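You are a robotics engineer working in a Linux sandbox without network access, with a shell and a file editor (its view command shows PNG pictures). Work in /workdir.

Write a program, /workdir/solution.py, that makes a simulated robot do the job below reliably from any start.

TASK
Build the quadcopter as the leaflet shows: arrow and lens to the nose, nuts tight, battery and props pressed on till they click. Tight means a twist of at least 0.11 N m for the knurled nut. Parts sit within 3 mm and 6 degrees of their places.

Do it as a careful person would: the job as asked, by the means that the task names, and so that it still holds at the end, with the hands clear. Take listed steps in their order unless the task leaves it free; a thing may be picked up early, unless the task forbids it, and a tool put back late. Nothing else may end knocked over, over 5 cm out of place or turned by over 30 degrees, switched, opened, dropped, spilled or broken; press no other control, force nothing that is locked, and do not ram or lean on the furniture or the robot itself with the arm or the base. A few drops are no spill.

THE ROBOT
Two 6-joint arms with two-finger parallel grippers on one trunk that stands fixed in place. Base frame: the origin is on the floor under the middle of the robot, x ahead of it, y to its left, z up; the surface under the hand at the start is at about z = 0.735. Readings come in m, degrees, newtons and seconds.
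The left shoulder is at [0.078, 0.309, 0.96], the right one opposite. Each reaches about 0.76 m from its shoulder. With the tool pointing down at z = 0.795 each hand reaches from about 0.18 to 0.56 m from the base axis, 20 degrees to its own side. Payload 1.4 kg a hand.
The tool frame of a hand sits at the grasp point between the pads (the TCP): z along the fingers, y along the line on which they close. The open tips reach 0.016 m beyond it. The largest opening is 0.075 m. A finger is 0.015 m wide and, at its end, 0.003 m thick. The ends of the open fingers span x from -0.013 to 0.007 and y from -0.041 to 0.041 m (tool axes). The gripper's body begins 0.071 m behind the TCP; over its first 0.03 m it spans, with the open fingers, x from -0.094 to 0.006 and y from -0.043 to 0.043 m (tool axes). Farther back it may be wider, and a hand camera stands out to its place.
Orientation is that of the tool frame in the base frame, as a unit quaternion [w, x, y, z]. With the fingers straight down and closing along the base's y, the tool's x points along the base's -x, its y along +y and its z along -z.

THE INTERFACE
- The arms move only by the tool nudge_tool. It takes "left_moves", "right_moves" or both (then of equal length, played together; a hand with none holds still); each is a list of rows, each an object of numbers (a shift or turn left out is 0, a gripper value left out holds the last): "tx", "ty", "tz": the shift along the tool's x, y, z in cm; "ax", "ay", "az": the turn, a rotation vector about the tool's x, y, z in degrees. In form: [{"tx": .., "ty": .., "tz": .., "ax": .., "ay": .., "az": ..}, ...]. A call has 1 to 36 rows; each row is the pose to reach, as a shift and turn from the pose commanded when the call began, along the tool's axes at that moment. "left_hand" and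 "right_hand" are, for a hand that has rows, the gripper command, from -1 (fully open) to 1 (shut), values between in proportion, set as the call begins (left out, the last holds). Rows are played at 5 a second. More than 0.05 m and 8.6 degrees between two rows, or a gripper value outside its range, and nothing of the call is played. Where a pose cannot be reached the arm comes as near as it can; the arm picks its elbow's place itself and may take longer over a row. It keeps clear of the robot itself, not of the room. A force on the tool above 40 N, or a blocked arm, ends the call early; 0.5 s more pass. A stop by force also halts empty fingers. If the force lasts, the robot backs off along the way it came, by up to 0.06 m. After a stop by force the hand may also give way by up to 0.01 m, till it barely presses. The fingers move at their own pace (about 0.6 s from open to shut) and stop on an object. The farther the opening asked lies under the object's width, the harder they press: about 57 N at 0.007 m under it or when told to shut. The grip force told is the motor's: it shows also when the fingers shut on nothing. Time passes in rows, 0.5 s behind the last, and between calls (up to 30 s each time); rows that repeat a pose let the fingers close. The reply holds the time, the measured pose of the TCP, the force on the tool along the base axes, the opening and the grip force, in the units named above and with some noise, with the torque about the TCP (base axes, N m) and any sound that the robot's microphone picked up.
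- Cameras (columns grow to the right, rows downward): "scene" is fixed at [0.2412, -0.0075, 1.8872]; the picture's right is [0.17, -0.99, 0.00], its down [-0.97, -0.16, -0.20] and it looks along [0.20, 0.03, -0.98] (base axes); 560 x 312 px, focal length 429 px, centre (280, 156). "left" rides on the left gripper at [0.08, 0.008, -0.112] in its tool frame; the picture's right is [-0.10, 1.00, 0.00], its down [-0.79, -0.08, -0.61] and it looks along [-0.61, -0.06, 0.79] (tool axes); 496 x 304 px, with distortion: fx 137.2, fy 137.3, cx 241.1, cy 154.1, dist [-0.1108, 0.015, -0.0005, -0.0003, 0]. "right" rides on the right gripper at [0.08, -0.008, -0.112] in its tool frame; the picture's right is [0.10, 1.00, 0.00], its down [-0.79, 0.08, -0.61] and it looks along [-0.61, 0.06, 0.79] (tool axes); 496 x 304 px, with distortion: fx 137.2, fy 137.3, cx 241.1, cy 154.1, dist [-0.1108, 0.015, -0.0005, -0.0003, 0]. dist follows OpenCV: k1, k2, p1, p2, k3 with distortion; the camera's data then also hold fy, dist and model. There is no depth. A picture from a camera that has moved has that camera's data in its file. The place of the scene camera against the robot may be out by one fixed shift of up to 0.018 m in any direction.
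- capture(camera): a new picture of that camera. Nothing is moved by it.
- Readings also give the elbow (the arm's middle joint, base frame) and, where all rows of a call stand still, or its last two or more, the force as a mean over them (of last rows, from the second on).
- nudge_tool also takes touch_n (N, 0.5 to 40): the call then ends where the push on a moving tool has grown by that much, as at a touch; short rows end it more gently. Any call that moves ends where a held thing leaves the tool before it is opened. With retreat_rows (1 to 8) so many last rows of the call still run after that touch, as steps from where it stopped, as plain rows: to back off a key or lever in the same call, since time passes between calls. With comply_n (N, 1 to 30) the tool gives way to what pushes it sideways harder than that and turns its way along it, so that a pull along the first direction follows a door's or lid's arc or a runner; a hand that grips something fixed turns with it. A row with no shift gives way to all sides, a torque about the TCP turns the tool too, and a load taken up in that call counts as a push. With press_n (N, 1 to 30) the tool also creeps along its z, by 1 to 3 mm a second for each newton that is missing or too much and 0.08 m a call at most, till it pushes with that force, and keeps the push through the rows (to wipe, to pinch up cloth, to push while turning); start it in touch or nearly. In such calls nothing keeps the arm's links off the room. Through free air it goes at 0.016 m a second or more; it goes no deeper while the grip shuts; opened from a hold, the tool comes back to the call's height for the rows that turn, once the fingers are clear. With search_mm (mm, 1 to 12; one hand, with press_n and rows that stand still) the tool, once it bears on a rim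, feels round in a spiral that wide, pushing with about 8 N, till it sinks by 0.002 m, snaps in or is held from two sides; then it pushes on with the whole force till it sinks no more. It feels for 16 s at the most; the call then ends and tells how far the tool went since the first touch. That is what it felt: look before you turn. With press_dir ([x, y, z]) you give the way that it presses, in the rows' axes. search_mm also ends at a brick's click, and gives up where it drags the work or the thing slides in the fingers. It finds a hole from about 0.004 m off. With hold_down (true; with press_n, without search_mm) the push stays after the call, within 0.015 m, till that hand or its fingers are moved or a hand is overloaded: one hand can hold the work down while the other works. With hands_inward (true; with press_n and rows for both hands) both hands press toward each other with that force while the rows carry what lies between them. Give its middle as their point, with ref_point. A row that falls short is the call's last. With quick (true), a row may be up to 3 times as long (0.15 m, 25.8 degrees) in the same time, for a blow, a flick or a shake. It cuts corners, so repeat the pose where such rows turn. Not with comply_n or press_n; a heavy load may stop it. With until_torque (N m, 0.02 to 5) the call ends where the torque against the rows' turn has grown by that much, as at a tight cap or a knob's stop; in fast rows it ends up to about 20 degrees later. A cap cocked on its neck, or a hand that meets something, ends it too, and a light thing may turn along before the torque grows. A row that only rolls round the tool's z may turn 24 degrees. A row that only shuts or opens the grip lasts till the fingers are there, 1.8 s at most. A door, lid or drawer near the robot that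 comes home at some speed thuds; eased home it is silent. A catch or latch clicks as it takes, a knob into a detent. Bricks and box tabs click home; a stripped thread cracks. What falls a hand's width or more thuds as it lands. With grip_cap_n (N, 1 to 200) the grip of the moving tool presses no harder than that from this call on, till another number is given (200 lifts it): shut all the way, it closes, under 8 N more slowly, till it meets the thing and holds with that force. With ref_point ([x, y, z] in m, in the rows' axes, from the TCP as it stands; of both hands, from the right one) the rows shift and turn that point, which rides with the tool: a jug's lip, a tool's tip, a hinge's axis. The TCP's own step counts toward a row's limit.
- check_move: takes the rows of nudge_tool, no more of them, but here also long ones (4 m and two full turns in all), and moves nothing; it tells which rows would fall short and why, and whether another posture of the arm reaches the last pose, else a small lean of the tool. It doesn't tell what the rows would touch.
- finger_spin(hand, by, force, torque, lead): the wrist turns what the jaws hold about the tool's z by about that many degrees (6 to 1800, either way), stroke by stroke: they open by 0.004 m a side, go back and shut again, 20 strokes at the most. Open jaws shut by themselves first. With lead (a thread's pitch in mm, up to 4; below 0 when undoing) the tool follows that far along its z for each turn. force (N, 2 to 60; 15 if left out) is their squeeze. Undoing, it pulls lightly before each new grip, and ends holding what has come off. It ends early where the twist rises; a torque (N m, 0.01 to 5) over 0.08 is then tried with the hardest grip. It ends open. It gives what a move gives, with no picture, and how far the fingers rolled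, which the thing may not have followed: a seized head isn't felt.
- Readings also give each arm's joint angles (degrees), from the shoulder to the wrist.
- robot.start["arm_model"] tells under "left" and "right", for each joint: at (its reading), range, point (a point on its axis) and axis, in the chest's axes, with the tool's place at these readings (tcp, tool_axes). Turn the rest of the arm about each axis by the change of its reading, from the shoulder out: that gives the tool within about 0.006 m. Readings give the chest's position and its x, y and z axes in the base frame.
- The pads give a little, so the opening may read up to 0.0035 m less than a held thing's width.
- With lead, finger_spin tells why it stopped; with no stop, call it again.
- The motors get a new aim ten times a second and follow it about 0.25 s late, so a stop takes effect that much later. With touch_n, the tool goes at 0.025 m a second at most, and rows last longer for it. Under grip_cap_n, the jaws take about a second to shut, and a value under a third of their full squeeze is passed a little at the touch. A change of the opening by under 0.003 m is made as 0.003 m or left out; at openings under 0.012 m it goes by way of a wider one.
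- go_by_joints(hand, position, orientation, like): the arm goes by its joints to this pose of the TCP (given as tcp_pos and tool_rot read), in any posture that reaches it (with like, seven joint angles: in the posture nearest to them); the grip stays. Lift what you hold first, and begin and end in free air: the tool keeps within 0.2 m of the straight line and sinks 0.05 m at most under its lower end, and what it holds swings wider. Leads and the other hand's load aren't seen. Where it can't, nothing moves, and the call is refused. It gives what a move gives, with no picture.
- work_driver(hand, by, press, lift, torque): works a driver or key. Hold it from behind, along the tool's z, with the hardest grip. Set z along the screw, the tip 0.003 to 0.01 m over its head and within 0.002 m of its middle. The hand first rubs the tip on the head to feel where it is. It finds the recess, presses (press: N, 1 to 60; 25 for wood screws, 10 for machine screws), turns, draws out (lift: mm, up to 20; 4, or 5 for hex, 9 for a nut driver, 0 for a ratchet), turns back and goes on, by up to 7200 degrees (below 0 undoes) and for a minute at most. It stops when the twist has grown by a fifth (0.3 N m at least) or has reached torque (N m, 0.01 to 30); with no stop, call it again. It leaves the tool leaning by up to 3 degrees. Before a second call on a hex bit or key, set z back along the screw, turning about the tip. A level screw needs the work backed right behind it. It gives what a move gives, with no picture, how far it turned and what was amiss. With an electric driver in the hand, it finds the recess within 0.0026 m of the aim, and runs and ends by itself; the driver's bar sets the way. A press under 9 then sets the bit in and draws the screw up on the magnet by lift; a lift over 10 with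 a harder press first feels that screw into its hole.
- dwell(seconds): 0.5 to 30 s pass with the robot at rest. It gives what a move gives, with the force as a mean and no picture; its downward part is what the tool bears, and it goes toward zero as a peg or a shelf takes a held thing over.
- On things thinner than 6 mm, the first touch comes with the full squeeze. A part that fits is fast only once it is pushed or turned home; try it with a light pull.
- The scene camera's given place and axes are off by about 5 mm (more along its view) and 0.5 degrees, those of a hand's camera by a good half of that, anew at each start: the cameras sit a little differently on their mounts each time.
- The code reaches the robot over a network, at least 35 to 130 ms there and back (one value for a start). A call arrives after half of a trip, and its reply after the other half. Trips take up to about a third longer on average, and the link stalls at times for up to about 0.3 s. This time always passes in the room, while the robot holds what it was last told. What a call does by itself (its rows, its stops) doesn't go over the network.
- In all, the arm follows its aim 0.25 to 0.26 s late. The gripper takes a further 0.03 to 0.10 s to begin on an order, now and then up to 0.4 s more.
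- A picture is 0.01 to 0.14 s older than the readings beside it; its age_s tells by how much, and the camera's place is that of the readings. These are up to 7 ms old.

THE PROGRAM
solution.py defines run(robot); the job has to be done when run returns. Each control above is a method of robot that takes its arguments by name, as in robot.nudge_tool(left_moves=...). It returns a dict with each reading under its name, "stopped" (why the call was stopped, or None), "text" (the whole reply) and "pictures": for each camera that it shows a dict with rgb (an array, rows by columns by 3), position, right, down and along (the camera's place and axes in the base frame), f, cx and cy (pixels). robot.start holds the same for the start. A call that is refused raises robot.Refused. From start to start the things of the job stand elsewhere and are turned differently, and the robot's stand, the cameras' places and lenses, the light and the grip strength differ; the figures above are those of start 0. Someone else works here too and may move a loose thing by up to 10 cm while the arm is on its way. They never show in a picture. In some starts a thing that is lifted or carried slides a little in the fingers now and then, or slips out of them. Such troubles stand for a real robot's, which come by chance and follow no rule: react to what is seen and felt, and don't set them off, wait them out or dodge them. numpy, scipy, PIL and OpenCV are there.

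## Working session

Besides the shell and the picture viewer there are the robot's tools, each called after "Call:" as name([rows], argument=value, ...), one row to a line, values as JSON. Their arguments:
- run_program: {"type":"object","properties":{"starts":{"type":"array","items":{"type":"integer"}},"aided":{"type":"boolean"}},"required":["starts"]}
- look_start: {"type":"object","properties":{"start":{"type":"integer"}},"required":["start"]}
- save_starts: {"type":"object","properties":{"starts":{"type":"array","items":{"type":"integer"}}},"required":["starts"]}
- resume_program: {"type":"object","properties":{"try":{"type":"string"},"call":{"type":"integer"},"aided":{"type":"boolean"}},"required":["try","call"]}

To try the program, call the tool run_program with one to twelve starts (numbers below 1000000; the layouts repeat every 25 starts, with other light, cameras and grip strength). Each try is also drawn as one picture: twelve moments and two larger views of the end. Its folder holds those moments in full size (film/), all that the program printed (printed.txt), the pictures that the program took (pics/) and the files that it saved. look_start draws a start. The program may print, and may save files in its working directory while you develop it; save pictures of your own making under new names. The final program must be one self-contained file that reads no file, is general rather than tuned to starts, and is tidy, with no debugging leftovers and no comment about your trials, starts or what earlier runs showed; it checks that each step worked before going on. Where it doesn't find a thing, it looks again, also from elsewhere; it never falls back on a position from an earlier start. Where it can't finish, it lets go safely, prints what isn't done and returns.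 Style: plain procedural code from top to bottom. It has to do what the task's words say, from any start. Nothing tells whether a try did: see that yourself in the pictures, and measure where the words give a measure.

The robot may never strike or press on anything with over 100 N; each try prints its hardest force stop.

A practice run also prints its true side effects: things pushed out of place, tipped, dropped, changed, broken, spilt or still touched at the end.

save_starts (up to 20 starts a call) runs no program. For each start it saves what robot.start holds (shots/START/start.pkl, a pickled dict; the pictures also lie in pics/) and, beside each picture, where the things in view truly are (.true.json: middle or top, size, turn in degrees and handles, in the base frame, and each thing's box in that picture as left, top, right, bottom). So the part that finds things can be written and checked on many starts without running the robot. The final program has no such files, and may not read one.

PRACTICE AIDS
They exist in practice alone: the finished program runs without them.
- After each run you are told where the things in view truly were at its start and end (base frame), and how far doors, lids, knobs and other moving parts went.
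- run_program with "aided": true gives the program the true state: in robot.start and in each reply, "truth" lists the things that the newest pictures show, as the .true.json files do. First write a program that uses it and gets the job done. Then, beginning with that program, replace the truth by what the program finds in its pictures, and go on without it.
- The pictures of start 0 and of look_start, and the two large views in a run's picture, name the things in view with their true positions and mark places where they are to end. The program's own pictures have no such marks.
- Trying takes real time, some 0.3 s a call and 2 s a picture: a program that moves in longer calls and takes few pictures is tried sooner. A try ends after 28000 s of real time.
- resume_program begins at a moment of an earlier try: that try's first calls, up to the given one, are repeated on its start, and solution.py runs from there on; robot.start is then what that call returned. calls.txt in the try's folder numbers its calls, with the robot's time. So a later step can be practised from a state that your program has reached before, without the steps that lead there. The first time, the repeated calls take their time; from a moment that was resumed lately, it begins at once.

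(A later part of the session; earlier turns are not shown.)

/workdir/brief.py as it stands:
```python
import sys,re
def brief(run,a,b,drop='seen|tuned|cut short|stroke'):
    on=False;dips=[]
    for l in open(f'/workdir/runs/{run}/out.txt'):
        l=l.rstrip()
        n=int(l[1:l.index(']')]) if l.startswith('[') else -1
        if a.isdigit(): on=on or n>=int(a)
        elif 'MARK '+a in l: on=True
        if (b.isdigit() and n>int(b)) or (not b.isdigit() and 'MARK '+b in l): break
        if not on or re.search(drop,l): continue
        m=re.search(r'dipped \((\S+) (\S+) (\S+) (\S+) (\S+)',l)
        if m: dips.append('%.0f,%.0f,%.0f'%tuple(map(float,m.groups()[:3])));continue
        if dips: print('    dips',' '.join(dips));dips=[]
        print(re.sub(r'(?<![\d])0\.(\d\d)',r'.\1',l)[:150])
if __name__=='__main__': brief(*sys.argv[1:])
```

```bash
cd /workdir && python3 brief.py 026_start133 242 308 | cut -c1-200; echo; python3 brief.py 026_start140 261 292 | cut -c1-200; cat src/i_move.py
```

```text
[242] MARK clamp t=545 real=625
[242] PLAN clamp right (.00 .00) 1 2.1 13.4 31 30
[244] there? 137 .31 -.02 ((.35 .47 (8.3 12.1)))
[250] PLAN clamp right (.00 .00) 1 2.1 13.4 30 30
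[254] there? 136 .80 .35 ((.34 .62 (4.9 1.1)))
[257] down (-.58 -2.9 -4.0 -.34 .05 -.06) (-.19 .80 -.50) (48 51 80 16.8 88 -4.1)
[258] down (-1.0 -2.4 -1.7 -.36 .53 -.45) (-.80 .20 -.02) (48 51 81 15.8 88 -4.6)
[259] down (.01 -1.1 -2.5 -.54 .30 -.05) (-.39 .20 -.51) (48 50 81 15.6 88 -4.2)
[263] clamp is not between the fingers
[269] PLAN clamp right (.00 .00) 1 2.3 46 30 30
[273] there? 176 .81 .46 ((.43 1.7 (3.2 1.9)))
[276] down (1.0 -.26 -2.9 -.34 .20 -.08) (-.31 -1.6 .30) (52 64 52 37 111 39)
[277] down (2.1 .97 3.2 .29 -.29 -.07) (-.09 .40 -.40) (52 65 51 38 111 39)
[278] down (-1.2 -3.2 -4.2 -.41 .26 -.08) (-.60 -1.9 .19) (52 65 50 38 111 39)
[283] lifted (149 .90 3.2) 45 (7.1 .78)
[283] PLAN clamp right (.00 .00) 1 9.6 46 30 30
[285] over (147 .82 .85) (931 .82 6.2) (3.5 -1.8 28 .04 -.30 -.31) (27 57 55 40 106 27)
    dips 1,1,2 2,0,2 -2,-0,-2 -3,-1,-12
[302]    down (-1.9 -1.0 18.4 .07 .48 -.12) (-.80 -.70 -.12)
[303]    down (-1.1 -.42 8.2 .10 .41 -.12) (.68 -.80 .72)
[304]    down (-1.6 -.40 .83 .01 .21 .01) (-1.5 -1.00 .77)
[307] seated? 129 .90 (.19 -.46 .98 .26 1.6 -.40)
[308] MARK driver t=689 real=792
[308] PLAN driver right (.00 .00) 1 1.9 44 30 30

[261] MARK clamp t=610 real=732
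[261] PLAN clamp right (.00 .00) 1 1.9 46 30 30
[263] there? 174 .62 .31 ((.25 2.9 (5.8 3.6)))
[266] down (-.73 -2.3 -2.5 -.21 .47 -.32) (-.40 -.11 .20) (56 64 52 31 75 -27)
[267] down (.45 -1.9 -2.0 -.32 .18 -.15) (-.30 -.11 .40) (56 64 53 31 75 -27)
[268] down (.24 -1.5 -2.0 -.35 .31 -.10) (.28 1.0 -.09) (55 64 53 31 75 -27)
[272] clamp is not between the fingers
[278] PLAN clamp right (.00 .00) 1 2.0 13.4 25 25
[282] there? 131 .76 .28 ((.28 .94 (4.6 1.6)))
[285] down (-.87 -.88 -3.0 -.36 .26 -.08) (-.98 -1.3 .89) (59 55 69 26 97 17.3)
[286] down (-.37 -.19 -3.4 -.35 .27 .02) (-.39 -.21 -.31) (59 55 69 26 97 17.4)
[287] down (-.57 .04 -.28 -.18 .17 .02) (-.06 -1.5 -.40) (59 56 69 26 97 17.4)
[291] lifted (111 .73 .98) 12.2 (1.5 .34)
# ---------------------------------------------------------------- moving arms with soft, sticky joints

STIFFNESS = np.radians([80, 80, 80, 10, 10, 10.0])
# A joint moves only when its command leads by some degrees: more under load, and not the same to both sides.
LOAD_FRICTION, SLACK = np.array([0, .12, 0, .5, 0, 0]), np.array([0, -.29, -.16, -.03, 0, 0])
PARKED = np.array([-15, 5, 95, 75, 90, 0.0])
OPEN = 0.075


def begin_arms(robot):
    """Each arm has its last command in joint angles, and what has been learnt about its friction."""
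    WORLD['robot'] = robot
    for hand, arm in ARMS.items():
        arm['friction'] = np.array([.25, .13, .8, .6, .72, .7])
        set_command(hand)


def set_command(hand):
    """Makes the commanded pose the measured one, so that both are known again."""
    T, q = tool_at(hand, ARMS[hand]['q']), ARMS[hand]['q']
    x, y, z, w = Rotation.from_matrix(T[:3, :3]).as_quat().tolist()
    ARMS[hand]['command'] = q
    try:
        note_reading(WORLD['robot'].go_by_joints(hand=hand, position=T[:3, 3].tolist(), orientation=[w, x, y, z],
                                                 like=np.insert(q, 2, 0).tolist()))
    except WORLD['robot'].Refused as refusal:
        print(f'The {hand} arm would not take its measured pose as a command: {refusal}')


def play(hand, commands, **options):
    """Plays joint commands as rows; tells whether all of them were played."""
    arm, rows, pace = ARMS[hand], [], 3 if options.get('quick') else 1
    for q in commands:
        last = rows[-1] if rows else arm['command']
        mm, degrees = gap_between(tool_at(hand, last), tool_at(hand, q))
        rows += list(np.linspace(last, q, 2 + int(max(mm / 42, degrees / 7.5) / pace))[1:])
    for first in range(0, len(rows), 36):
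        part = rows[first:first + 36]
        steps = inverse(tool_at(hand, arm['command'])) @ tool_at(hand, part)
        steps = np.c_[steps[:, :3, 3] * 100, Rotation.from_matrix(steps[:, :3, :3]).as_rotvec(degrees=True)]
        moves = [dict(zip(('tx', 'ty', 'tz', 'ax', 'ay', 'az'), step)) for step in steps.tolist()]
        try:
            reply = WORLD['robot'].nudge_tool(**{hand + '_moves': moves}, **options)
        except WORLD['robot'].Refused as refusal:
            reply = {**WORLD['reading'], 'heard': None, 'stopped': str(refusal)}
        note_reading(reply)
        arm['command'], WORLD['stopped'] = part[-1], reply['stopped'] or ''
        if reply['stopped'] or 'out of reach' in reply['text']:
            dbg('cut short:', reply['stopped'] or 'out of reach')
            set_command(hand)
            return False
    return True


def friction_band(hand, q):
    return ARMS[hand]['friction'] + LOAD_FRICTION * abs(weight_torques(hand, q))


def commands_along(hand, path):
    """Commands that drag the joints along a path; also the way that each one goes last, and where it should end.

    A joint that has nothing to do keeps its command, so that it cannot creep away.
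    """
    at, way, commands, band = ARMS[hand]['q'], np.zeros(6), [], friction_band(hand, path[-1])
    kept = (ARMS[hand]['command'] - SLACK - at).clip(-0.7 * band, 0.7 * band)
    for q in path:
        way = np.where(abs(q - at) > 0.15, np.sign(q - at), way)
        at = np.where((q - at) * way > 0, q, at)
        commands.append(at + SLACK + np.where(way, way * band, kept))
    return commands, way, at + kept * (way == 0)


def follow(hand, path, free=False, **options):
    """Moves along joint angles and ends with slack joints; a move through free air teaches about the friction."""
    arm, before = ARMS[hand], ARMS[hand]['q']
    commands, way, end = commands_along(hand, path)
    if not play(hand, commands + commands[-1:] * 2 + [end + SLACK] * 2, **options):
        return False
    miss = end - arm['q']
    if free and abs(miss).max() > 3.5:
        dbg('the arm is not where it was sent')
        set_command(hand)
        return False
    if free and arm['q'][2] > 55:
        moved = np.ptp(np.r_[[before], path], axis=0) > 2
        arm['friction'] = arm['friction'] + 0.1 * moved * way * miss.clip(-0.6, 0.6)
    return True


def slopes_at(hand, point):
    """How a point that rides with the tool shifts and turns, in the board's frame, for each degree of each joint."""
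    stand, q = WORLD['stand'], ARMS[hand]['q']
    return both(stand[:3, :3]) @ joint_slopes(hand, q + angle_errors(hand, q), carry(inverse(stand), point[None])[0])


def felt_force(hand):
    reading = WORLD['reading']
    return WORLD['stand'][:3, :3] @ reading.get(hand + '_mean force', reading[hand + '_wrist_force'])


def joint_line(hand, a, b, mm=30.0, degrees=6.0):
    """Joint angles from a (left out) to b, in steps that move the tool by no more than that."""
    far, turned = gap_between(tool_at(hand, a), tool_at(hand, b))
    return list(np.linspace(a, b, 2 + int(max(far / mm, turned / degrees, abs(b - a).max() / degrees)))[1:])


def risen(hand, q, height):
    """Joint angles with the tool that much higher, straight up as far as the arm reaches."""
    T = shifted(tool_at(hand, q), height * UP)
    straight = joints_for(hand, T)
    for share in (1, 0.6, 0.3, 0):
        other = q + share * (straight - q)
        if spare(other) > min(spare(q), 0) - 2.5:
            break
    for _ in range(2):
        other[1] += (T[2, 3] - tool_at(hand, other)[2, 3]) / joint_slopes(hand, other)[2, 1]
    return other


def rising(hand, q, height, mm=12.0):
    return [risen(hand, q, h) for h in np.linspace(0, height, 2 + int(height / MM / mm))[1:]]


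def free_height(maps, hand, q):
    """How far the hand and its load are above all that is near them, at one set of readings or several."""
    T, name = tool_pose(hand, q), held_by(hand)
    room = headroom(maps, T, max(ARMS[hand]['opening'], 0.04), 16, 16)
    if name:
        load = carry(T @ THINGS[name]['T'], SKIN[THINGS[name]['kind']][::3])
        room = np.minimum(room, (load[..., 2] - height_at(maps[16], load)).min(-1))
    return room


def travel(hand, goal, maps=None, **options):
    """Goes up, over and down to the joint readings of the goal, once the other hand is parked.

    A stop of one hand also changes the other one's command, so a hand that has been resting sets it anew.
    """
    for other in SIDE:
        if other != hand and abs(ARMS[other]['q'] - PARKED).max() > 6 and abs(goal - PARKED).max() > 1:
            travel(other, PARKED)
            set_command(hand)
    maps = maps or terrain()
    for _ in range(3):
        ends = ARMS[hand]['q'], np.asarray(goal, float)
        needs = [np.clip(0.02 - free_height(maps, hand, q), 0, 0.09) for q in ends]
        for extra in np.arange(0, 0.21, 0.02):
            up, down = ([q] + rising(hand, q, need + extra, 20) for q, need in zip(ends, needs))
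            across = joint_line(hand, up[-1], down[-1])
            if free_height(maps, hand, np.array(across)).min() > 0.012:
                break
        if follow(hand, up[1:] + across + down[-2::-1], True, **options):
            return True
        if WORLD['stopped']:
            return False
    return False


def grip_value(opening):
    return float(np.clip(1 - 2 * opening / OPEN, -1, 1))


def set_jaws(hand, opening, **options):
    return play(hand, [ARMS[hand]['command']] * 6, **{hand + '_hand': grip_value(opening)}, **options)


def look(hand):
    view = digest(hand, WORLD['robot'].capture(camera=hand)['pictures'][hand])
    WORLD['views'] = WORLD['views'][-23:] + [view]
    return view


def pointing(hand, target, tilt, roll=0, swing=0):
    """Tool axes that lean outward from the shoulder toward a point."""
    toward = heading(target - carry(WORLD['stand'], shoulder(hand)[None])[0])
    return turn(2, toward + np.asarray(swing)) @ turn(1, -np.asarray(tilt)) @ turn(2, roll) @ DOWN


def viewing_angles(hand, target, distance, maps, swing=0, least_tilt=0):
    """Readings at which the hand points at a target from that far off, leaning as little as it can."""
    tilt, swings, back = (v.ravel() for v in np.meshgrid(
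        np.arange(least_tilt, 66, 5.0), swing * np.array([1, 0.5, 0]), distance + np.arange(0, 0.2, 0.02)))
    R = pointing(hand, target, tilt, 0, swings)
    T = pose(target - back[:, None] * R[:, :, 2], R)
    q = readings_for(hand, T)
    cost = tilt + abs(swings - swing) + back / MM
    for i in np.argsort(cost):
        if spare(q[i]) > 6 and wrist_over_table(T[i]) and headroom(maps, T[i], OPEN, 16, 16) > 0.02 and T[i, 2, 3] > 0.085:
            return q[i]
    return None
```

```bash
cd /workdir && cat src/j_find.py; grep -n "^PAD" src/*.py
```

```text
# ---------------------------------------------------------------- finding parts

# For each colour: its hue, the hue's leeway (degrees) and the least strength that counts.
TINTS = {'purple': (-104, 30, .3), 'red': (-40, 22, .55), 'blue': (-174, 25, .33), 'teal': (134, 24, .28),
         'green': (87, 28, .33), 'yellow': (31, 15, .7), 'brass': (31, 15, .55), 'orange': (0, 17, .8),
         'cork': (8, 18, .4)}
UPRIGHT, SIDES, OVERTURNED = np.eye(3), [turn(0, 90), turn(0, -90)], turn(0, 180)
# For each kind: its telling colour, how far that lies from its origin, the turn that leaves it the same, its ways to lie.
LOOKS = {
    'battery': ('teal', 20, 180, [UPRIGHT, SIDES[0]]),
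    'driver': ('blue', 20, 90, [UPRIGHT, OVERTURNED]),
    'autopilot': ('red', 20, 360, [UPRIGHT, OVERTURNED]),
    'camera': ('yellow', 15, 360, [UPRIGHT, OVERTURNED, turn(1, 90)] + SIDES),
    'deck': ('purple', 55, 360, [UPRIGHT, OVERTURNED] + SIDES),
    'arm': ('purple', 15, 360, [UPRIGHT] + SIDES),
    'green prop': ('green', 50, 360, [UPRIGHT, SIDES[0], turn(1, 13) @ OVERTURNED]),
    'orange prop': ('orange', 50, 360, [UPRIGHT, SIDES[0], turn(1, 13) @ OVERTURNED]),
    'nut': ('brass', 12, 180, [UPRIGHT, SIDES[0]]),
    'clamp': ('silver', 120, 90, [UPRIGHT])}
ANCHOR = {kind: np.array([ARM_LENGTH * MM * (kind == 'arm'), 0, 0.01]) for kind in KIT}


def tint_score(image, colour):
    """From -1 to 1: how surely each pixel has that colour."""
    r, g, b = np.moveaxis(np.log(image + 0.08), -1, 0)
    u, v = r - b, 2 * g - r - b
    strength = np.hypot(u, v)
    if colour == 'dark':
        return np.minimum((0.6 - image.mean(-1)) / 0.2, (0.45 - strength) / 0.1).clip(-0.4, 0.7)
    if colour not in TINTS:
        return np.minimum((image.mean(-1) - 0.35) / 0.2, (0.3 - strength) / 0.1).clip(-0.5, 0)
    hue, leeway, least = TINTS[colour]
    off = abs((np.degrees(np.arctan2(v, u)) - hue + 180) % 360 - 180)
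    return np.minimum((strength - least) / 0.12, (leeway - off) / 6).clip(-0.35, 1)


def edge_field(image, half):
    """Edges as complex numbers with twice their angle, near 1 in size where the step is well over half."""
    dx, dy = (cv2.Sobel(image, -1, *order).reshape(image.shape[:2] + (-1,)) / 4 for order in ((1, 0), (0, 1)))
    field = ((dx * dx - dy * dy) + 2j * dx * dy).mean(-1)
    return field / (abs(field) + half ** 2)


def ground_grid(centre, cell, size):
    steps = (np.stack(np.meshgrid(*(np.arange(n) - n // 2 for n in size)), -1)) * cell
    return centre + np.concatenate([steps, np.zeros_like(steps[..., :1])], -1)


def paint(shape, T, eye, centre, cell, canvas):
    """Draws a shape's colour numbers onto the ground, as seen from the eye."""
    points = carry(T, shape['points'])
    points = eye + (points - eye) * ((eye[2] - centre[2]) / np.maximum(eye[2] - points[:, 2], 0.01))[:, None]
    spots = ((points[:, :2] - centre[:2]) / cell + np.array(canvas.shape[::-1]) // 2).clip(-2000, 2000)
    spots = np.rint(spots * 16).astype(np.int32)
    for s in np.argsort(shape['centres'] @ T[2, :3]):
        cv2.fillConvexPoly(canvas, cv2.convexHull(spots[shape['spans'][s]]), int(shape['colour'][s]) + 1, shift=4)
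    return canvas


def ground_picture(view, centre, cell, size, others):
    """A view laid onto the ground, and how much each cell counts; the other things and the hand do not count."""
    if 'clear' not in view:
        pixels = coarse_pixels(view, 4)
        own = [view['scene'][name] for name in view['scene'] if name == 'fingers' or name in view.get('load', ())]
        clear = cast(own, view['T'][:3, 3], rays_through(view, pixels))[1] < 0
        clear = cv2.erode(clear.reshape(-1, len(view['image']) // 4).T.astype(np.float32), np.ones((3, 3)))
        view['clear'] = cv2.resize(clear, view['image'].shape[1::-1])
    points, eye = ground_grid(centre, cell, size), view['T'][:3, 3]
    pixels, far = project(view, points), np.linalg.norm(points - eye, axis=-1)
    sharpness = (cell * view['f'][0]) ** 2 * (eye[2] - centre[2]) / far ** 3
    weight = in_picture(view, pixels) * sample(view['clear'], pixels) * np.minimum(sharpness, (cell / 0.0012) ** 2)
    below = eye + (points - eye) * (eye[2] - TABLE_TOP) / (eye[2] - centre[2])
    weight *= (below[..., 0] > -0.228) & (abs(below[..., 1]) < 0.615)
    taken = np.zeros(size[::-1], np.uint8)
    for shape, T in others:
        paint(shape, T, eye, centre, cell, taken)
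    taken = cv2.dilate(taken, np.ones((3, 3)), iterations=max(1, round(0.002 / cell)))
    image = sample(cv2.GaussianBlur(view['image'], (0, 0), 0.5) if cell > 0.002 else view['image'], pixels)
    return image, (weight * (taken == 0)).astype(np.float32)


def match(shape, poses, views, centre, cell, size, others):
    """For each pose shifted by each whole number of cells: how well the views show the shape there.

    Also gives what a perfect likeness would score without a shift.
    """
    colours = [list(COLOURS)[c] for c in np.unique(shape['colour'])]
    total, perfect = np.zeros((len(poses), size, size // 2 + 1), np.complex64), np.zeros(len(poses))
    for view in views:
        image, weight = ground_picture(view, centre, cell, (size, size), others)
        edges = edge_field(np.log(image + 0.15), 0.16) * weight
        seen = np.array([tint_score(image, c) * weight for c in colours] + [edges.real, edges.imag], np.float32)
        drawn = np.zeros((len(poses),) + seen.shape, np.float32)
        for i, T in enumerate(poses):
            canvas = paint(shape, T, view['T'][:3, 3], centre, cell / 2, np.zeros((2 * size, 2 * size), np.uint8))
            masks = np.stack([cv2.resize((canvas == COLOUR_ID[c] + 1).astype(np.float32), (size, size),
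                                         interpolation=cv2.INTER_AREA) for c in colours], -1)
            edges = edge_field(masks, 0.3) * 0.0015 / cell
            drawn[i, :-2], drawn[i, -2], drawn[i, -1] = np.moveaxis(masks, -1, 0), edges.real, edges.imag
            telling = masks @ [c in TINTS or 0.7 * (c == 'dark') for c in colours]
            perfect[i] += ((telling + abs(edges)) * np.maximum(weight, 0.3 * weight.max())).sum()
        total += (fft.rfft2(seen) * fft.rfft2(drawn).conj()).sum(1)
    return fft.fftshift(fft.irfft2(total, (size, size)), axes=(1, 2)), perfect


def best_shifts(scores, cell, reach):
    """For each map of scores: the best one within reach of no shift, and its shift."""
    shifts = ground_grid(np.zeros(3), cell, scores.shape[1:]).reshape(-1, 3)
    near = np.nonzero(np.linalg.norm(shifts, axis=1) <= reach)[0]
    scores = scores.reshape(len(scores), -1)[:, near]
    return scores.max(1), shifts[near[scores.argmax(1)]]


def peaks(scores, count, apart):
    """The rows and columns of the highest values that lie so many cells apart."""
    scores, found = scores.astype(np.float32), []
    while len(found) < count and scores.max() > 0:
        row, column = np.unravel_index(scores.argmax(), scores.shape)
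        found.append((row, column))
        cv2.circle(scores, (int(column), int(row)), apart, 0, -1)
    return found


def locate_board(hand):
    """Looks for the frame in its jig with the cork pads round it, and tries each likely place on the board's outline."""
    picture = WORLD['robot'].capture(camera=hand)['pictures'][hand]
    view = make_view(picture)
    view.update(T=camera_pose(hand), scene=scene_now(hand))
    balance(view, view['scene'])
    landmark = make_shape(frame_solids() + board_solids()[2:10])
    poses, places = pose(R=turn(2, np.arange(-15, 16, 5))), ground_grid(np.zeros(3), 0.003, (240, 240))
    scores = match(landmark, poses, [view], np.zeros(3), 0.003, 240, [])[0] * (abs(places).max(-1) < 0.26)
    before, outcomes = copy.deepcopy((WORLD['stand'], WORLD['spread'], ARMS, THINGS)), []
    for row, column in peaks(scores.max(0), 6, 15):
        found = shifted(poses[scores[:, row, column].argmax()], places[row, column])
        put('frame', np.eye(4), spreads((.4, .4, .1), (.05, .05, .4)))
        THINGS['frame'].update(placed=True, seat=np.eye(4))
        learn(-camera_slopes(hand, found[:3, 3])[[0, 1, 5]], twist_between(np.eye(4), found)[[0, 1, 5]], [.008, .008, .05])
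        fits = digest(hand, picture)['fits']
        count, share, _ = take_in(hand, view, ['frame'], 2)
        outcomes.append((min(fits['board'][1], share) * (count > 40), (WORLD['stand'], WORLD['spread'], {**ARMS}, {**THINGS})))
        recall(copy.deepcopy(before))
    share, outcome = max(outcomes, key=lambda o: o[0], default=(0, None))
    if share > 0.44:
        recall(outcome)
    return share > 0.44


def recall(belief):
    WORLD['stand'], WORLD['spread'], arms, things = belief
    ARMS.update(arms)
    THINGS.update(things)


def find_board():
    """Points a hand at the middle of the table, and at other places if need be, till the board is found."""
    for x, y in ((0, 0), (0, 0), (-0.06, -0.1), (-0.06, 0.1), (0.05, 0.1), (0.05, -0.1)):
        hand = 'right' if ARMS['right']['q'][0] < PARKED[0] + 6 else 'left'
        WORLD['bare'] = np.full(MAP_SIZE, 0.07, np.float32)
        q = viewing_angles(hand, np.array([x, y, 0]), 0.16, terrain(), least_tilt=10)
        if q is not None and travel(hand, q) and locate_board(hand):
            del WORLD['bare']
            return True
    return False


def survey(shift=0.0):
    """Both hands take pictures all over the board from high up; gives the views."""
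    views, maps = [], terrain()
    for hand in ('right', 'left'):
        for i, y in enumerate((-0.04, 0.12, 0.27, 0.42)):
            for x, swing in ((-0.13, 20), (0.07, -20))[::1 - i % 2 * 2]:
                target = np.array([x + shift, (y + shift) * SIDE[hand], 0])
                q = viewing_angles(hand, target, 0.12, maps, swing * (-1) ** i, 5)
                if q is not None and travel(hand, q, maps):
                    views.append(look(hand))
    WORLD['bare'] = bare_heights()
    return views
src/e_arm.py:9:PAD = np.array([0.6, 0, 9]) * MM
```

```bash
cd /workdir && cat src/n_fix.py; cat src/f_belief.py
```

```text
def press(name, forces):
    """Pushes a held part straight down and eases off again, harder each time, till it clicks.

    The shoulder cannot keep up the harder pushes, so their peak is brief.
    """
    hand, clicks = THINGS[name]['hand'], WORLD['clicks']
    arm = ARMS[hand]
    for force in forces:
        between = (readings_for(hand, goal_of(name) @ inverse(THINGS[name]['T'])) + arm['q']) / 2 + SLACK
        lead = pushing(slopes_at(hand, carry(tool_pose(hand), PAD[None])[0]))
        steady = min(force, 9.5 / lead[1])
        pushes = np.r_[np.linspace(0, steady, 5)[1:], force, force, np.linspace(steady, 0, 4)]
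        play(hand, between + np.outer(pushes, lead), quick=True)
        miss = twist_between(goal_of(name), place_of(name))
        dbg('  pressed', force, steady, miss * TW, felt_force(hand), arm['opening'] / MM)
        if WORLD['clicks'] > clicks or np.hypot(*miss[:2]) > 0.008 or miss[2] > 0.006 or not is_held(name):
            break
    play(hand, [arm['q'] + SLACK] * 2)


# ---------------------------------------------------------------- screwing a nut down

NUT_WIDTH, NUT_GAP, NUT_TRAVEL = 0.0165, 0.024, 2000
WRIST_DELAY = np.array([0, 0, 0, .44, .44, .44])


def arc_poses(name, arc, angles):
    """Tool poses on an arc round a nut's stud."""
    return pose(goal_of(name)[:3, 3], turn(2, angles)) @ arc['grasp']


def arc_angle(arc):
    return heading((tool_pose(arc['hand']) @ inverse(arc['grasp']))[:3, 0])


def arc_miss(name, arc):
    """How far the tool is off its arc: toward the stud, sideways and upward."""
    return (inverse(pose(goal_of(name)[:3, 3], turn(2, arc_angle(arc)))) @ tool_pose(arc['hand']) - arc['grasp'])[:3, 3]


def best_arc(name):
    """A hand, its grasp on a nut, and the angles between which it best swings round the stud clockwise."""
    maps, angles, options = terrain([name]), np.arange(180, -181, -5.0), []
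    for tilt in range(0, 61, 5):
        R = turn(1, -tilt) @ DOWN
        grasp = pose(-R @ PAD, R)
        grasp = shifted(grasp, (0.0035 - carry(grasp, TIP_CORNERS)[:, 2].min()) * UP)
        tools = arc_poses(name, {'grasp': grasp}, angles)
        free = headroom(maps, tools, NUT_WIDTH, 1) > -0.001
        for hand in SIDE:
            q = readings_for(hand, tools)
            for elbow, cost in ((58, 0), (48, 3), (38, 8)):
                good = np.r_[False, free & (spare(q) > 5) & (q[:, 2] > elbow), False]
                for first, end in np.nonzero(np.diff(good))[0].reshape(-1, 2):
                    if end - first > 5:
                        options.append((450 / (end - first - 1) + 0.5 * tilt + cost,
                                        {'hand': hand, 'grasp': grasp, 'start': angles[first], 'end': angles[end - 1]}))
    return min(options, key=lambda option: option[0], default=(0, None))[1]


def swing(name, arc, to, opening, sweep=0.016, **options):
    """Sets the jaws and swings along the arc to an angle, bearing down a little if they grip; gives the degrees turned.

    The wrist answers later than the shoulder, so it is told earlier, and moves the fingertips by at most the sweep a row.
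    """
    hand, before, grips = arc['hand'], arc_angle(arc), opening < NUT_WIDTH
    angles = np.linspace(before, to, 2 + int(abs(to - before) / 4))
    q = np.array([readings_for(hand, T) for T in shifted(arc_poses(name, arc, angles), (not grips) * MM * UP)])
    sweeps = [np.linalg.norm(joint_slopes(hand, a)[:3, 3:] @ (b - a)[3:]) for a, b in zip(q, q[1:])]
    along = np.r_[0, np.cumsum(np.maximum(sweeps, abs(np.diff(angles)) * MM))]
    rows = np.arange(3 + int(along[-1] / sweep))
    speeds = np.r_[0, np.minimum(rows + 1, rows[::-1] + 1).clip(0, 3), 0]
    path = np.array([np.interp(np.cumsum(speeds) / speeds.sum(), along / along[-1], joint) for joint in q.T]).T
    commands = np.array(commands_along(hand, path)[0])
    commands[1:-1] += WRIST_DELAY * np.gradient(path, axis=0)[1:-1]
    for i, newtons in enumerate(grips * 0.6 * speeds):
        point = carry(tool_at(hand, path[i]), PAD[None])[0]
        commands[i] += newtons * pushing(joint_slopes(hand, path[i], point))
    commands[0] = ARMS[hand]['command']
    play(hand, commands, quick=True, **{hand + '_hand': grip_value(opening)}, **options)
    return before - arc_angle(arc)


def reach_round(name, arc):
    """Puts open jaws round a nut on its stud, at the start of an arc; tells whether they are there."""
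    hand, shift = arc['hand'], np.zeros(3)
    for _ in range(4):
        if not travel(hand, above(hand, arc_poses(name, arc, arc['start']), 0.03), **{hand + '_hand': grip_value(NUT_GAP)}):
            continue
        look(hand)
        aim = arc_poses(name, arc, arc['start'])
        descend(hand, shifted(aim, shift), 0.029, 0.001)
        miss = aim[:3, 3] - tool_pose(hand)[:3, 3]
        dbg('round', hand, arc['start'] - arc['end'], 180 - lean(aim), -miss / MM, WORLD['views'][-1]['fits']['board'], ARMS[hand]['q'])
        if abs(miss[2]) < 0.004 and np.hypot(*miss[:2]) < 0.005:
            return True
        shift = shift + 0.6 * miss.clip(-0.004, 0.004) * [1, 1, 0]
        follow(hand, rising(hand, ARMS[hand]['q'], 0.03 + miss[2], 8))
    return False


def resists(name, arc):
    """Whether a gripped nut holds the wrist back when it is turned on a little."""
    hand = arc['hand']
    swing(name, arc, arc_angle(arc) - 8, 0, 0.004)
    lag = np.linalg.norm((abs(ARMS[hand]['command'] - ARMS[hand]['q']) - ARMS[hand]['friction'])[4:].clip(0))
    dbg('  resists?', lag, ARMS[hand]['command'] - ARMS[hand]['q'], WORLD['reading'][hand + '_ft_torque'], felt_force(hand))
    play(hand, [(ARMS[hand]['command'] + ARMS[hand]['q'] + SLACK) / 2] + [ARMS[hand]['q'] + SLACK] * 2)
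    return lag > 1.1


def turn_nut(name, arc):
    """Spins a nut down with a light grip and the last turn with a hard one; stops when it is tight or not met."""
    thing, hand, stops = THINGS[name], arc['hand'], 0
    for _ in range(90):
        if thing['turned'] < NUT_TRAVEL - 300:
            turned = swing(name, arc, arc['end'], NUT_WIDTH - 0.003)
        else:
            turned = swing(name, arc, arc['end'], 0, 0.011, until_torque=0.15)
        stopped = 'torque' in WORLD['stopped']
        report(name, arc, turned)
        if WORLD['reading'][hand + '_grip_force'] < 4 or ARMS[hand]['opening'] < 0.011:
            return False
        thing['turned'] += turned
        if stopped or arc_angle(arc) > arc['end'] + 10:
            stops = stops + 1 if turned < 30 else 1
            if resists(name, arc) and stops > 1 or stopped and stops > 3:
                return True
            set_jaws(hand, NUT_GAP)
        else:
            stops = 0
        if thing['turned'] > NUT_TRAVEL + 1500:
            return False
        near_start = arc_angle(arc) > arc['start'] - 25
        swing(name, arc, (arc['start'] + arc['end']) / 2 if near_start else arc['start'], NUT_GAP)
        miss = arc_miss(name, arc)
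        dbg('  back', miss / MM)
        if not -0.003 < miss[2] < 0.005 or np.hypot(*miss[:2]) > 0.006:
            return False
    return False


def screw_down(name):
    """Screws down a nut that has been set on its stud; tells whether it is tight. One that is not there counts as lost."""
    thing, arc, tight, missed = THINGS[name], best_arc(name), False, 0
    thing['turned'] = 0
    for _ in range(6 if arc else 0):
        hand, before = arc['hand'], thing['turned']
        if reach_round(name, arc):
            tight = turn_nut(name, arc)
            missed += thing['turned'] == before
            set_jaws(hand, NUT_GAP)
            follow(hand, rising(hand, ARMS[hand]['q'], 0.035, 8))
        jostle(0.7, 1.5)
        put(name, goal_of(name, np.clip(4.5 - thing['turned'] / 450, 0, 4.5)), spreads((1, 1, 1.5), .3))
        view = look(hand)
        is_seated(name, view)
        thing['known'] = missed < 2 or view['fits'][name][1] > 0.4 or thing['turned'] > 360
        if tight or not thing['known'] or thing['turned'] > NUT_TRAVEL + 1500:
            break
    return tight


# ---------------------------------------------------------------- setting the motor arms square

# The frame can turn by so many degrees to either side in its jig.
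JIG_PLAY = 2.3


def off_square(name):
    """The level way round the frame at a fitted prop, and how far along it the prop's place on the frame lies."""
    frame, now = THINGS['frame']['T'], goal_of(name)[:3, 3]
    way = unit(np.cross(UP, now - frame[:3, 3]))
    return way, ((frame @ THINGS[name]['seat'])[:3, 3] - now) @ way


def shove(hand, step, force):
    """Moves gripping jaws by a level step with that much force to spare, bearing down a little, and eases off."""
    arm, tool = ARMS[hand], tool_pose(hand)
    command = commands_along(hand, [readings_for(hand, shifted(tool, step))])[0][0]
    command = command + pushing(slopes_at(hand, carry(tool, PAD[None])[0]), force * unit(step) - 1.5 * UP)
    play(hand, list(np.linspace(arm['command'], command, 4)[1:]) + [command])
    play(hand, [(arm['command'] + arm['q'] + SLACK) / 2] + [arm['q'] + SLACK] * 2)


def swing_motor_arm(name, hand, miss):
    """Shoves a gripped, fitted prop that misses its place on the frame toward it, harder each time that nothing gives.

    The frame turns along till it meets its jig; only then does the motor arm swing.
    """
    jostle(0.3, 0.5)
    look(hand)
    force, side, start = 0.5, np.sign(miss), tool_pose(hand)[:3, 3]
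    for _ in range(20):
        (way, seen), before = off_square(name), tool_pose(hand)[:3, 3]
        due = abs(miss) - side * (before - start) @ way
        left = max(side * seen, due)
        dbg('  square', name, seen / MM, left / MM, 'frame', heading(THINGS['frame']['T'][:3, 0]), 'force', force, before / MM)
        if left < 0.0007 or side * seen < -0.001 or due < -0.012 or force > 8 or ARMS[hand]['opening'] < 0.01:
            break
        free = side * heading(THINGS['frame']['T'][:3, 0]) < JIG_PLAY - 0.6
        shove(hand, side * way * np.clip(left, 0.001, 0.003), force)
        jostle(0.2, 0.8 if free else 0.2)
        loosen_motor_arm(name, 0.4 if free else 0.9)
        look(hand)
        force += 0.7 * (side * (tool_pose(hand)[:3, 3] - before) @ way < 0.0006)


def square_up(name, leeway):
    """Motor arms have play on their studs: measures the one under a fitted prop, and swings it if it is off by more.

    Tells whether it had to be swung.
    """
    thing, (hand, grasp) = THINGS[name], THINGS[name]['hold']
    for attempt in range(3):
        jostle(0.4, 0.8)
        loosen_motor_arm(name, 1)
        look_round(thing['T'][:3, 3] / 2, hand)
        maps, miss = terrain([name]), off_square(name)[1]
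        opening = thing['width'] + widest_gap(maps, thing['T'] @ grasp, thing['width'])
        room = headroom(maps, thing['T'] @ grasp, opening, 1, 4)
        dbg('SQUARE', name, miss / MM, 'frame', heading(THINGS['frame']['T'][:3, 0]), 'room', room / MM)
        if abs(miss) < leeway or attempt == 2 or room < -0.004:
            break
        if travel(hand, above(hand, thing['T'] @ grasp, 0.03), **{hand + '_hand': grip_value(opening)}):
            look(hand)
            if reach_down(hand, thing['T'] @ grasp, 0.027) and grip(hand, thing['width']):
                swing_motor_arm(name, hand, miss)
            open_and_rise(hand, opening, 0.04)
    thing['fast'] = abs(miss) < 0.003
    return attempt > 0
# ---------------------------------------------------------------- what is believed, and how surely

# One Kalman filter holds the robot's place against the board, each arm's reading errors and every part's pose.
KIT = {'frame': 1, 'arm': 4, 'clamp': 1, 'driver': 1, 'camera': 1, 'autopilot': 1, 'deck': 1, 'nut': 4, 'battery': 1,
       'green prop': 2, 'orange prop': 2}
OFFSET, DRIFT, SAG, MOUNT, SWELL, PER_ARM = 0, 6, 12, 18, 24, 25
UNKNOWNS = 6 + 2 * PER_ARM + 6 * sum(KIT.values())
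DRIFT_SPREAD = np.array([.2, .2, .2, .3, .3, .3])
WORLD, ARMS, THINGS = {}, {}, {}


def spreads(mm, degrees):
    return np.r_[np.broadcast_to(mm, 3) * MM, np.radians(np.broadcast_to(degrees, 3))]


def begin_belief(start):
    """Sets up the filter; the board is first taken to lie straight ahead."""
    WORLD.update(stand=pose((-0.53, 0, -0.747)), board=np.eye(4), reading=start, views=[], clicks=0)
    first = [spreads((100, 100, 3), (.3, .3, 1.5))]
    for i, hand in enumerate(SIDE):
        ARMS[hand] = {'slot': 6 + PER_ARM * i, 'errors': np.zeros(PER_ARM), 'q': read_angles(hand, start),
                      'opening': start[hand + '_opening']}
        given = inverse(tool_at(hand, ARMS[hand]['q'])) @ make_view(start['pictures'][hand])['T']
        ARMS[hand].update(given_mount=given, mount=given)
        first += [[1.5, 1.5, 1.5, 2, 2.5, 4], DRIFT_SPREAD, [0, .15, .15, .6, .6, 1], spreads(3, .5), [.25]]
    THINGS.clear()
    for kind, count in KIT.items():
        for i in range(count):
            THINGS[kind if count == 1 else f'{kind} {i + 1}'] = {
                'kind': kind, 'slot': 6 + 2 * PER_ARM + 6 * len(THINGS), 'T': np.eye(4), 'hand': None,
                'known': False, 'placed': False}
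    WORLD['spread'] = np.diag(np.concatenate(first + [np.zeros(6 * len(THINGS))]) ** 2)


def read_angles(hand, reading):
    turned = tool_at(hand, np.array(reading[hand + '_joint angles'])[JOINTS])[:3, :3]
    return joints_for(hand, pose(reading[hand + '_tcp_pos'], turned))


def angle_errors(hand, q):
    e = ARMS[hand]['errors']
    return e[OFFSET:DRIFT] + e[DRIFT:SAG] + e[SAG:MOUNT] * weight_torques(hand, q)


def tool_pose(hand, q=None):
    """Where the tool truly is in the board's frame when the joints read q."""
    q = ARMS[hand]['q'] if q is None else np.asarray(q)
    return WORLD['stand'] @ tool_at(hand, q + angle_errors(hand, q.reshape(-1, 6).mean(0)))


def readings_for(hand, T):
    """What the joints read when the tool truly is at T; for a stack of poses, roughly."""
    q = joints_for(hand, inverse(WORLD['stand']) @ T)
    if q.ndim > 1:
        return q - angle_errors(hand, np.array([0, 55, 80, 20, 90, 0.0]))
    return q - angle_errors(hand, q - angle_errors(hand, q))


def place_of(name):
    thing = THINGS[name]
    return tool_pose(thing['hand']) @ thing['T'] if thing['hand'] else thing['T']


def held_by(hand):
    return next((name for name, thing in THINGS.items() if thing['hand'] == hand), None)


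def lever(origin, point):
    L = np.eye(6)
    L[:3, 3:] = np.cross(np.eye(3), point - origin).T
    return L


def both(R):
    return np.kron(np.eye(2), R)


def tool_slopes(hand, point):
    """How a point that rides with the tool shifts and turns with each unknown."""
    stand, q, slot = WORLD['stand'], ARMS[hand]['q'], ARMS[hand]['slot']
    J = both(stand[:3, :3]) @ joint_slopes(hand, q + angle_errors(hand, q), (point - stand[:3, 3]) @ stand[:3, :3])
    A = np.zeros((6, UNKNOWNS))
    A[:, :6] = lever(np.zeros(3), point)
    A[:, slot:slot + MOUNT] = np.c_[J, J, J * weight_torques(hand, q)]
    return A


def camera_slopes(hand, point):
    tool, slot = tool_pose(hand), ARMS[hand]['slot'] + MOUNT
    A = tool_slopes(hand, point)
    A[:, slot:slot + 6] = lever((tool @ ARMS[hand]['mount'])[:3, 3], point) @ both(tool[:3, :3])
    return A


def thing_slopes(name):
    hand, slot = THINGS[name]['hand'], THINGS[name]['slot']
    A = tool_slopes(hand, place_of(name)[:3, 3]) if hand else np.zeros((6, UNKNOWNS))
    A[:, slot:slot + 6] = both(tool_pose(hand)[:3, :3]) if hand else np.eye(6)
    return A


def correct(step):
    WORLD['stand'] = nudged(np.eye(4), step[:6]) @ WORLD['stand']
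    for arm in ARMS.values():
        own = step[arm['slot']:arm['slot'] + PER_ARM]
        arm['errors'] = arm['errors'] + own
        arm['mount'] = nudged(arm['mount'], own[MOUNT:SWELL])
    for thing in THINGS.values():
        thing['T'] = nudged(thing['T'], step[thing['slot']:thing['slot'] + 6])


def learn(A, surprise, spread):
    """Takes in that A times the unknowns' errors is the surprise, give or take the spread."""
    P = WORLD['spread']
    gain = np.linalg.solve(A @ P @ A.T + np.diag(np.square(spread)), A @ P).T
    P = P - gain @ A @ P
    WORLD['spread'] = (P + P.T) / 2
    correct(gain @ surprise)


def loosen(slot, spread):
    i = slot + np.arange(len(spread))
    WORLD['spread'][i, i] += np.square(spread)


def loosen_about(name, point, spread):
    """Makes a thing's pose less sure by shifts, and by turns about a point; all in the frame that it rides with."""
    slot, L = THINGS[name]['slot'], lever(point, THINGS[name]['T'][:3, 3])
    WORLD['spread'][slot:slot + 6, slot:slot + 6] += L @ np.diag(np.square(spread)) @ L.T


def loosen_together(names, point, spread):
    """Makes the poses of things that move as one less sure by shifts, and by turns about a point."""
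    A = np.zeros((UNKNOWNS, 6))
    for thing in (THINGS[name] for name in names):
        A[thing['slot']:thing['slot'] + 6] = lever(point, thing['T'][:3, 3]) * spread
    WORLD['spread'] += A @ A.T


def jostle(mm, degrees, rise=0.0):
    """The board may have slid, all that is fitted may have moved in the jig together, and each part a little on its own."""
    fitted = [name for name, thing in THINGS.items() if thing['placed']]
    loosen(0, spreads((mm, mm, 0), (0, 0, 0.1 * mm)))
    loosen_together(fitted, np.zeros(3), spreads((mm, mm, rise), (rise, rise, degrees)))
    for name in fitted:
        loosen(THINGS[name]['slot'], spreads((.05, .05, .02), (.02, .02, .2)))


def put(name, T, spread):
    """Forgets all about a thing's pose and takes it to be T in the board's frame."""
    thing, P = THINGS[name], WORLD['spread']
    thing.update(T=T, hand=None, known=True, seen=True)
    P[thing['slot']:thing['slot'] + 6] = P[:, thing['slot']:thing['slot'] + 6] = 0
    loosen(thing['slot'], spread)


def hand_over(name, hand):
    """From now on the thing rides with that hand, or with none."""
    thing, T, A = THINGS[name], place_of(name), thing_slopes(name)
    if hand:
        tool = tool_pose(hand)
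        T, A = inverse(tool) @ T, both(tool[:3, :3].T) @ (A - tool_slopes(hand, T[:3, 3]))
    F = np.eye(UNKNOWNS)
    F[thing['slot']:thing['slot'] + 6] = A
    WORLD['spread'] = F @ WORLD['spread'] @ F.T
    thing.update(T=T, hand=hand)


def note_motion(hand, q):
    """Play in the gears makes the readings' errors wander as the joints turn."""
    arm = ARMS[hand]
    travel = abs(q - arm['q'])
    keep = np.exp(-(travel + 0.15 * travel.sum()) / 25)
    i = arm['slot'] + DRIFT + np.arange(6)
    WORLD['spread'][i] *= keep[:, None]
    WORLD['spread'][:, i] *= keep
    loosen(i[0], DRIFT_SPREAD * np.sqrt(1 - keep ** 2))
    arm['errors'][DRIFT:SAG] *= keep
    arm['q'] = q


def note_reading(reading):
    WORLD['reading'] = reading
    WORLD['clicks'] += any(sound in str(reading.get('heard')) for sound in ('snap', 'click'))
    for hand, arm in ARMS.items():
        note_motion(hand, read_angles(hand, reading))
        arm['opening'] = reading[hand + '_opening']
```

```bash
cd /workdir && for r in runs/026_*; do echo -n "$r: "; grep -E "PLAN" $r/out.txt | sed -E 's/^\[[0-9]+\] PLAN ([a-z ]+[0-9]?) (left|right).*/\1/' | sort | uniq -c | awk '$1>2{printf "%s; ", $0}' | tr -s ' '; echo; done; grep -n "MARK nut" runs/026_start167/out.txt
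```

```text
runs/026_start127:  3 green prop 1; 
runs/026_start133:  5 arm 3; 4 clamp; 4 nut 3; 3 orange prop 1; 
runs/026_start134:  3 arm 3; 9 green prop 1; 3 green prop 2; 4 nut 4; 
runs/026_start135:  3 green prop 2; 6 nut 4; 3 orange prop 1; 3 orange prop 2; 
runs/026_start139:  3 arm 4; 3 orange prop 2; 
runs/026_start140:  3 arm 4; 
runs/026_start144:  3 arm 3; 3 green prop 1; 3 nut 3; 3 nut 4; 3 orange prop 1; 
runs/026_start146:  3 battery; 4 green prop 2; 
runs/026_start148:  4 camera; 3 driver; 3 green prop 1; 
runs/026_start154:  3 autopilot; 3 nut 2; 3 orange prop 1; 3 orange prop 2; 
runs/026_start167:  3 arm 3; 3 autopilot; 5 green prop 2; 11 nut 4; 
runs/026_start170:  3 arm 2; 8 clamp; 
153:[350] MARK nut 2 t=729 real=995
221:[434] MARK nut 1 t=1064 real=2455
285:[517] MARK nut 3 t=1333 real=3254
358:[612] MARK nut 4 t=1697 real=4202
```

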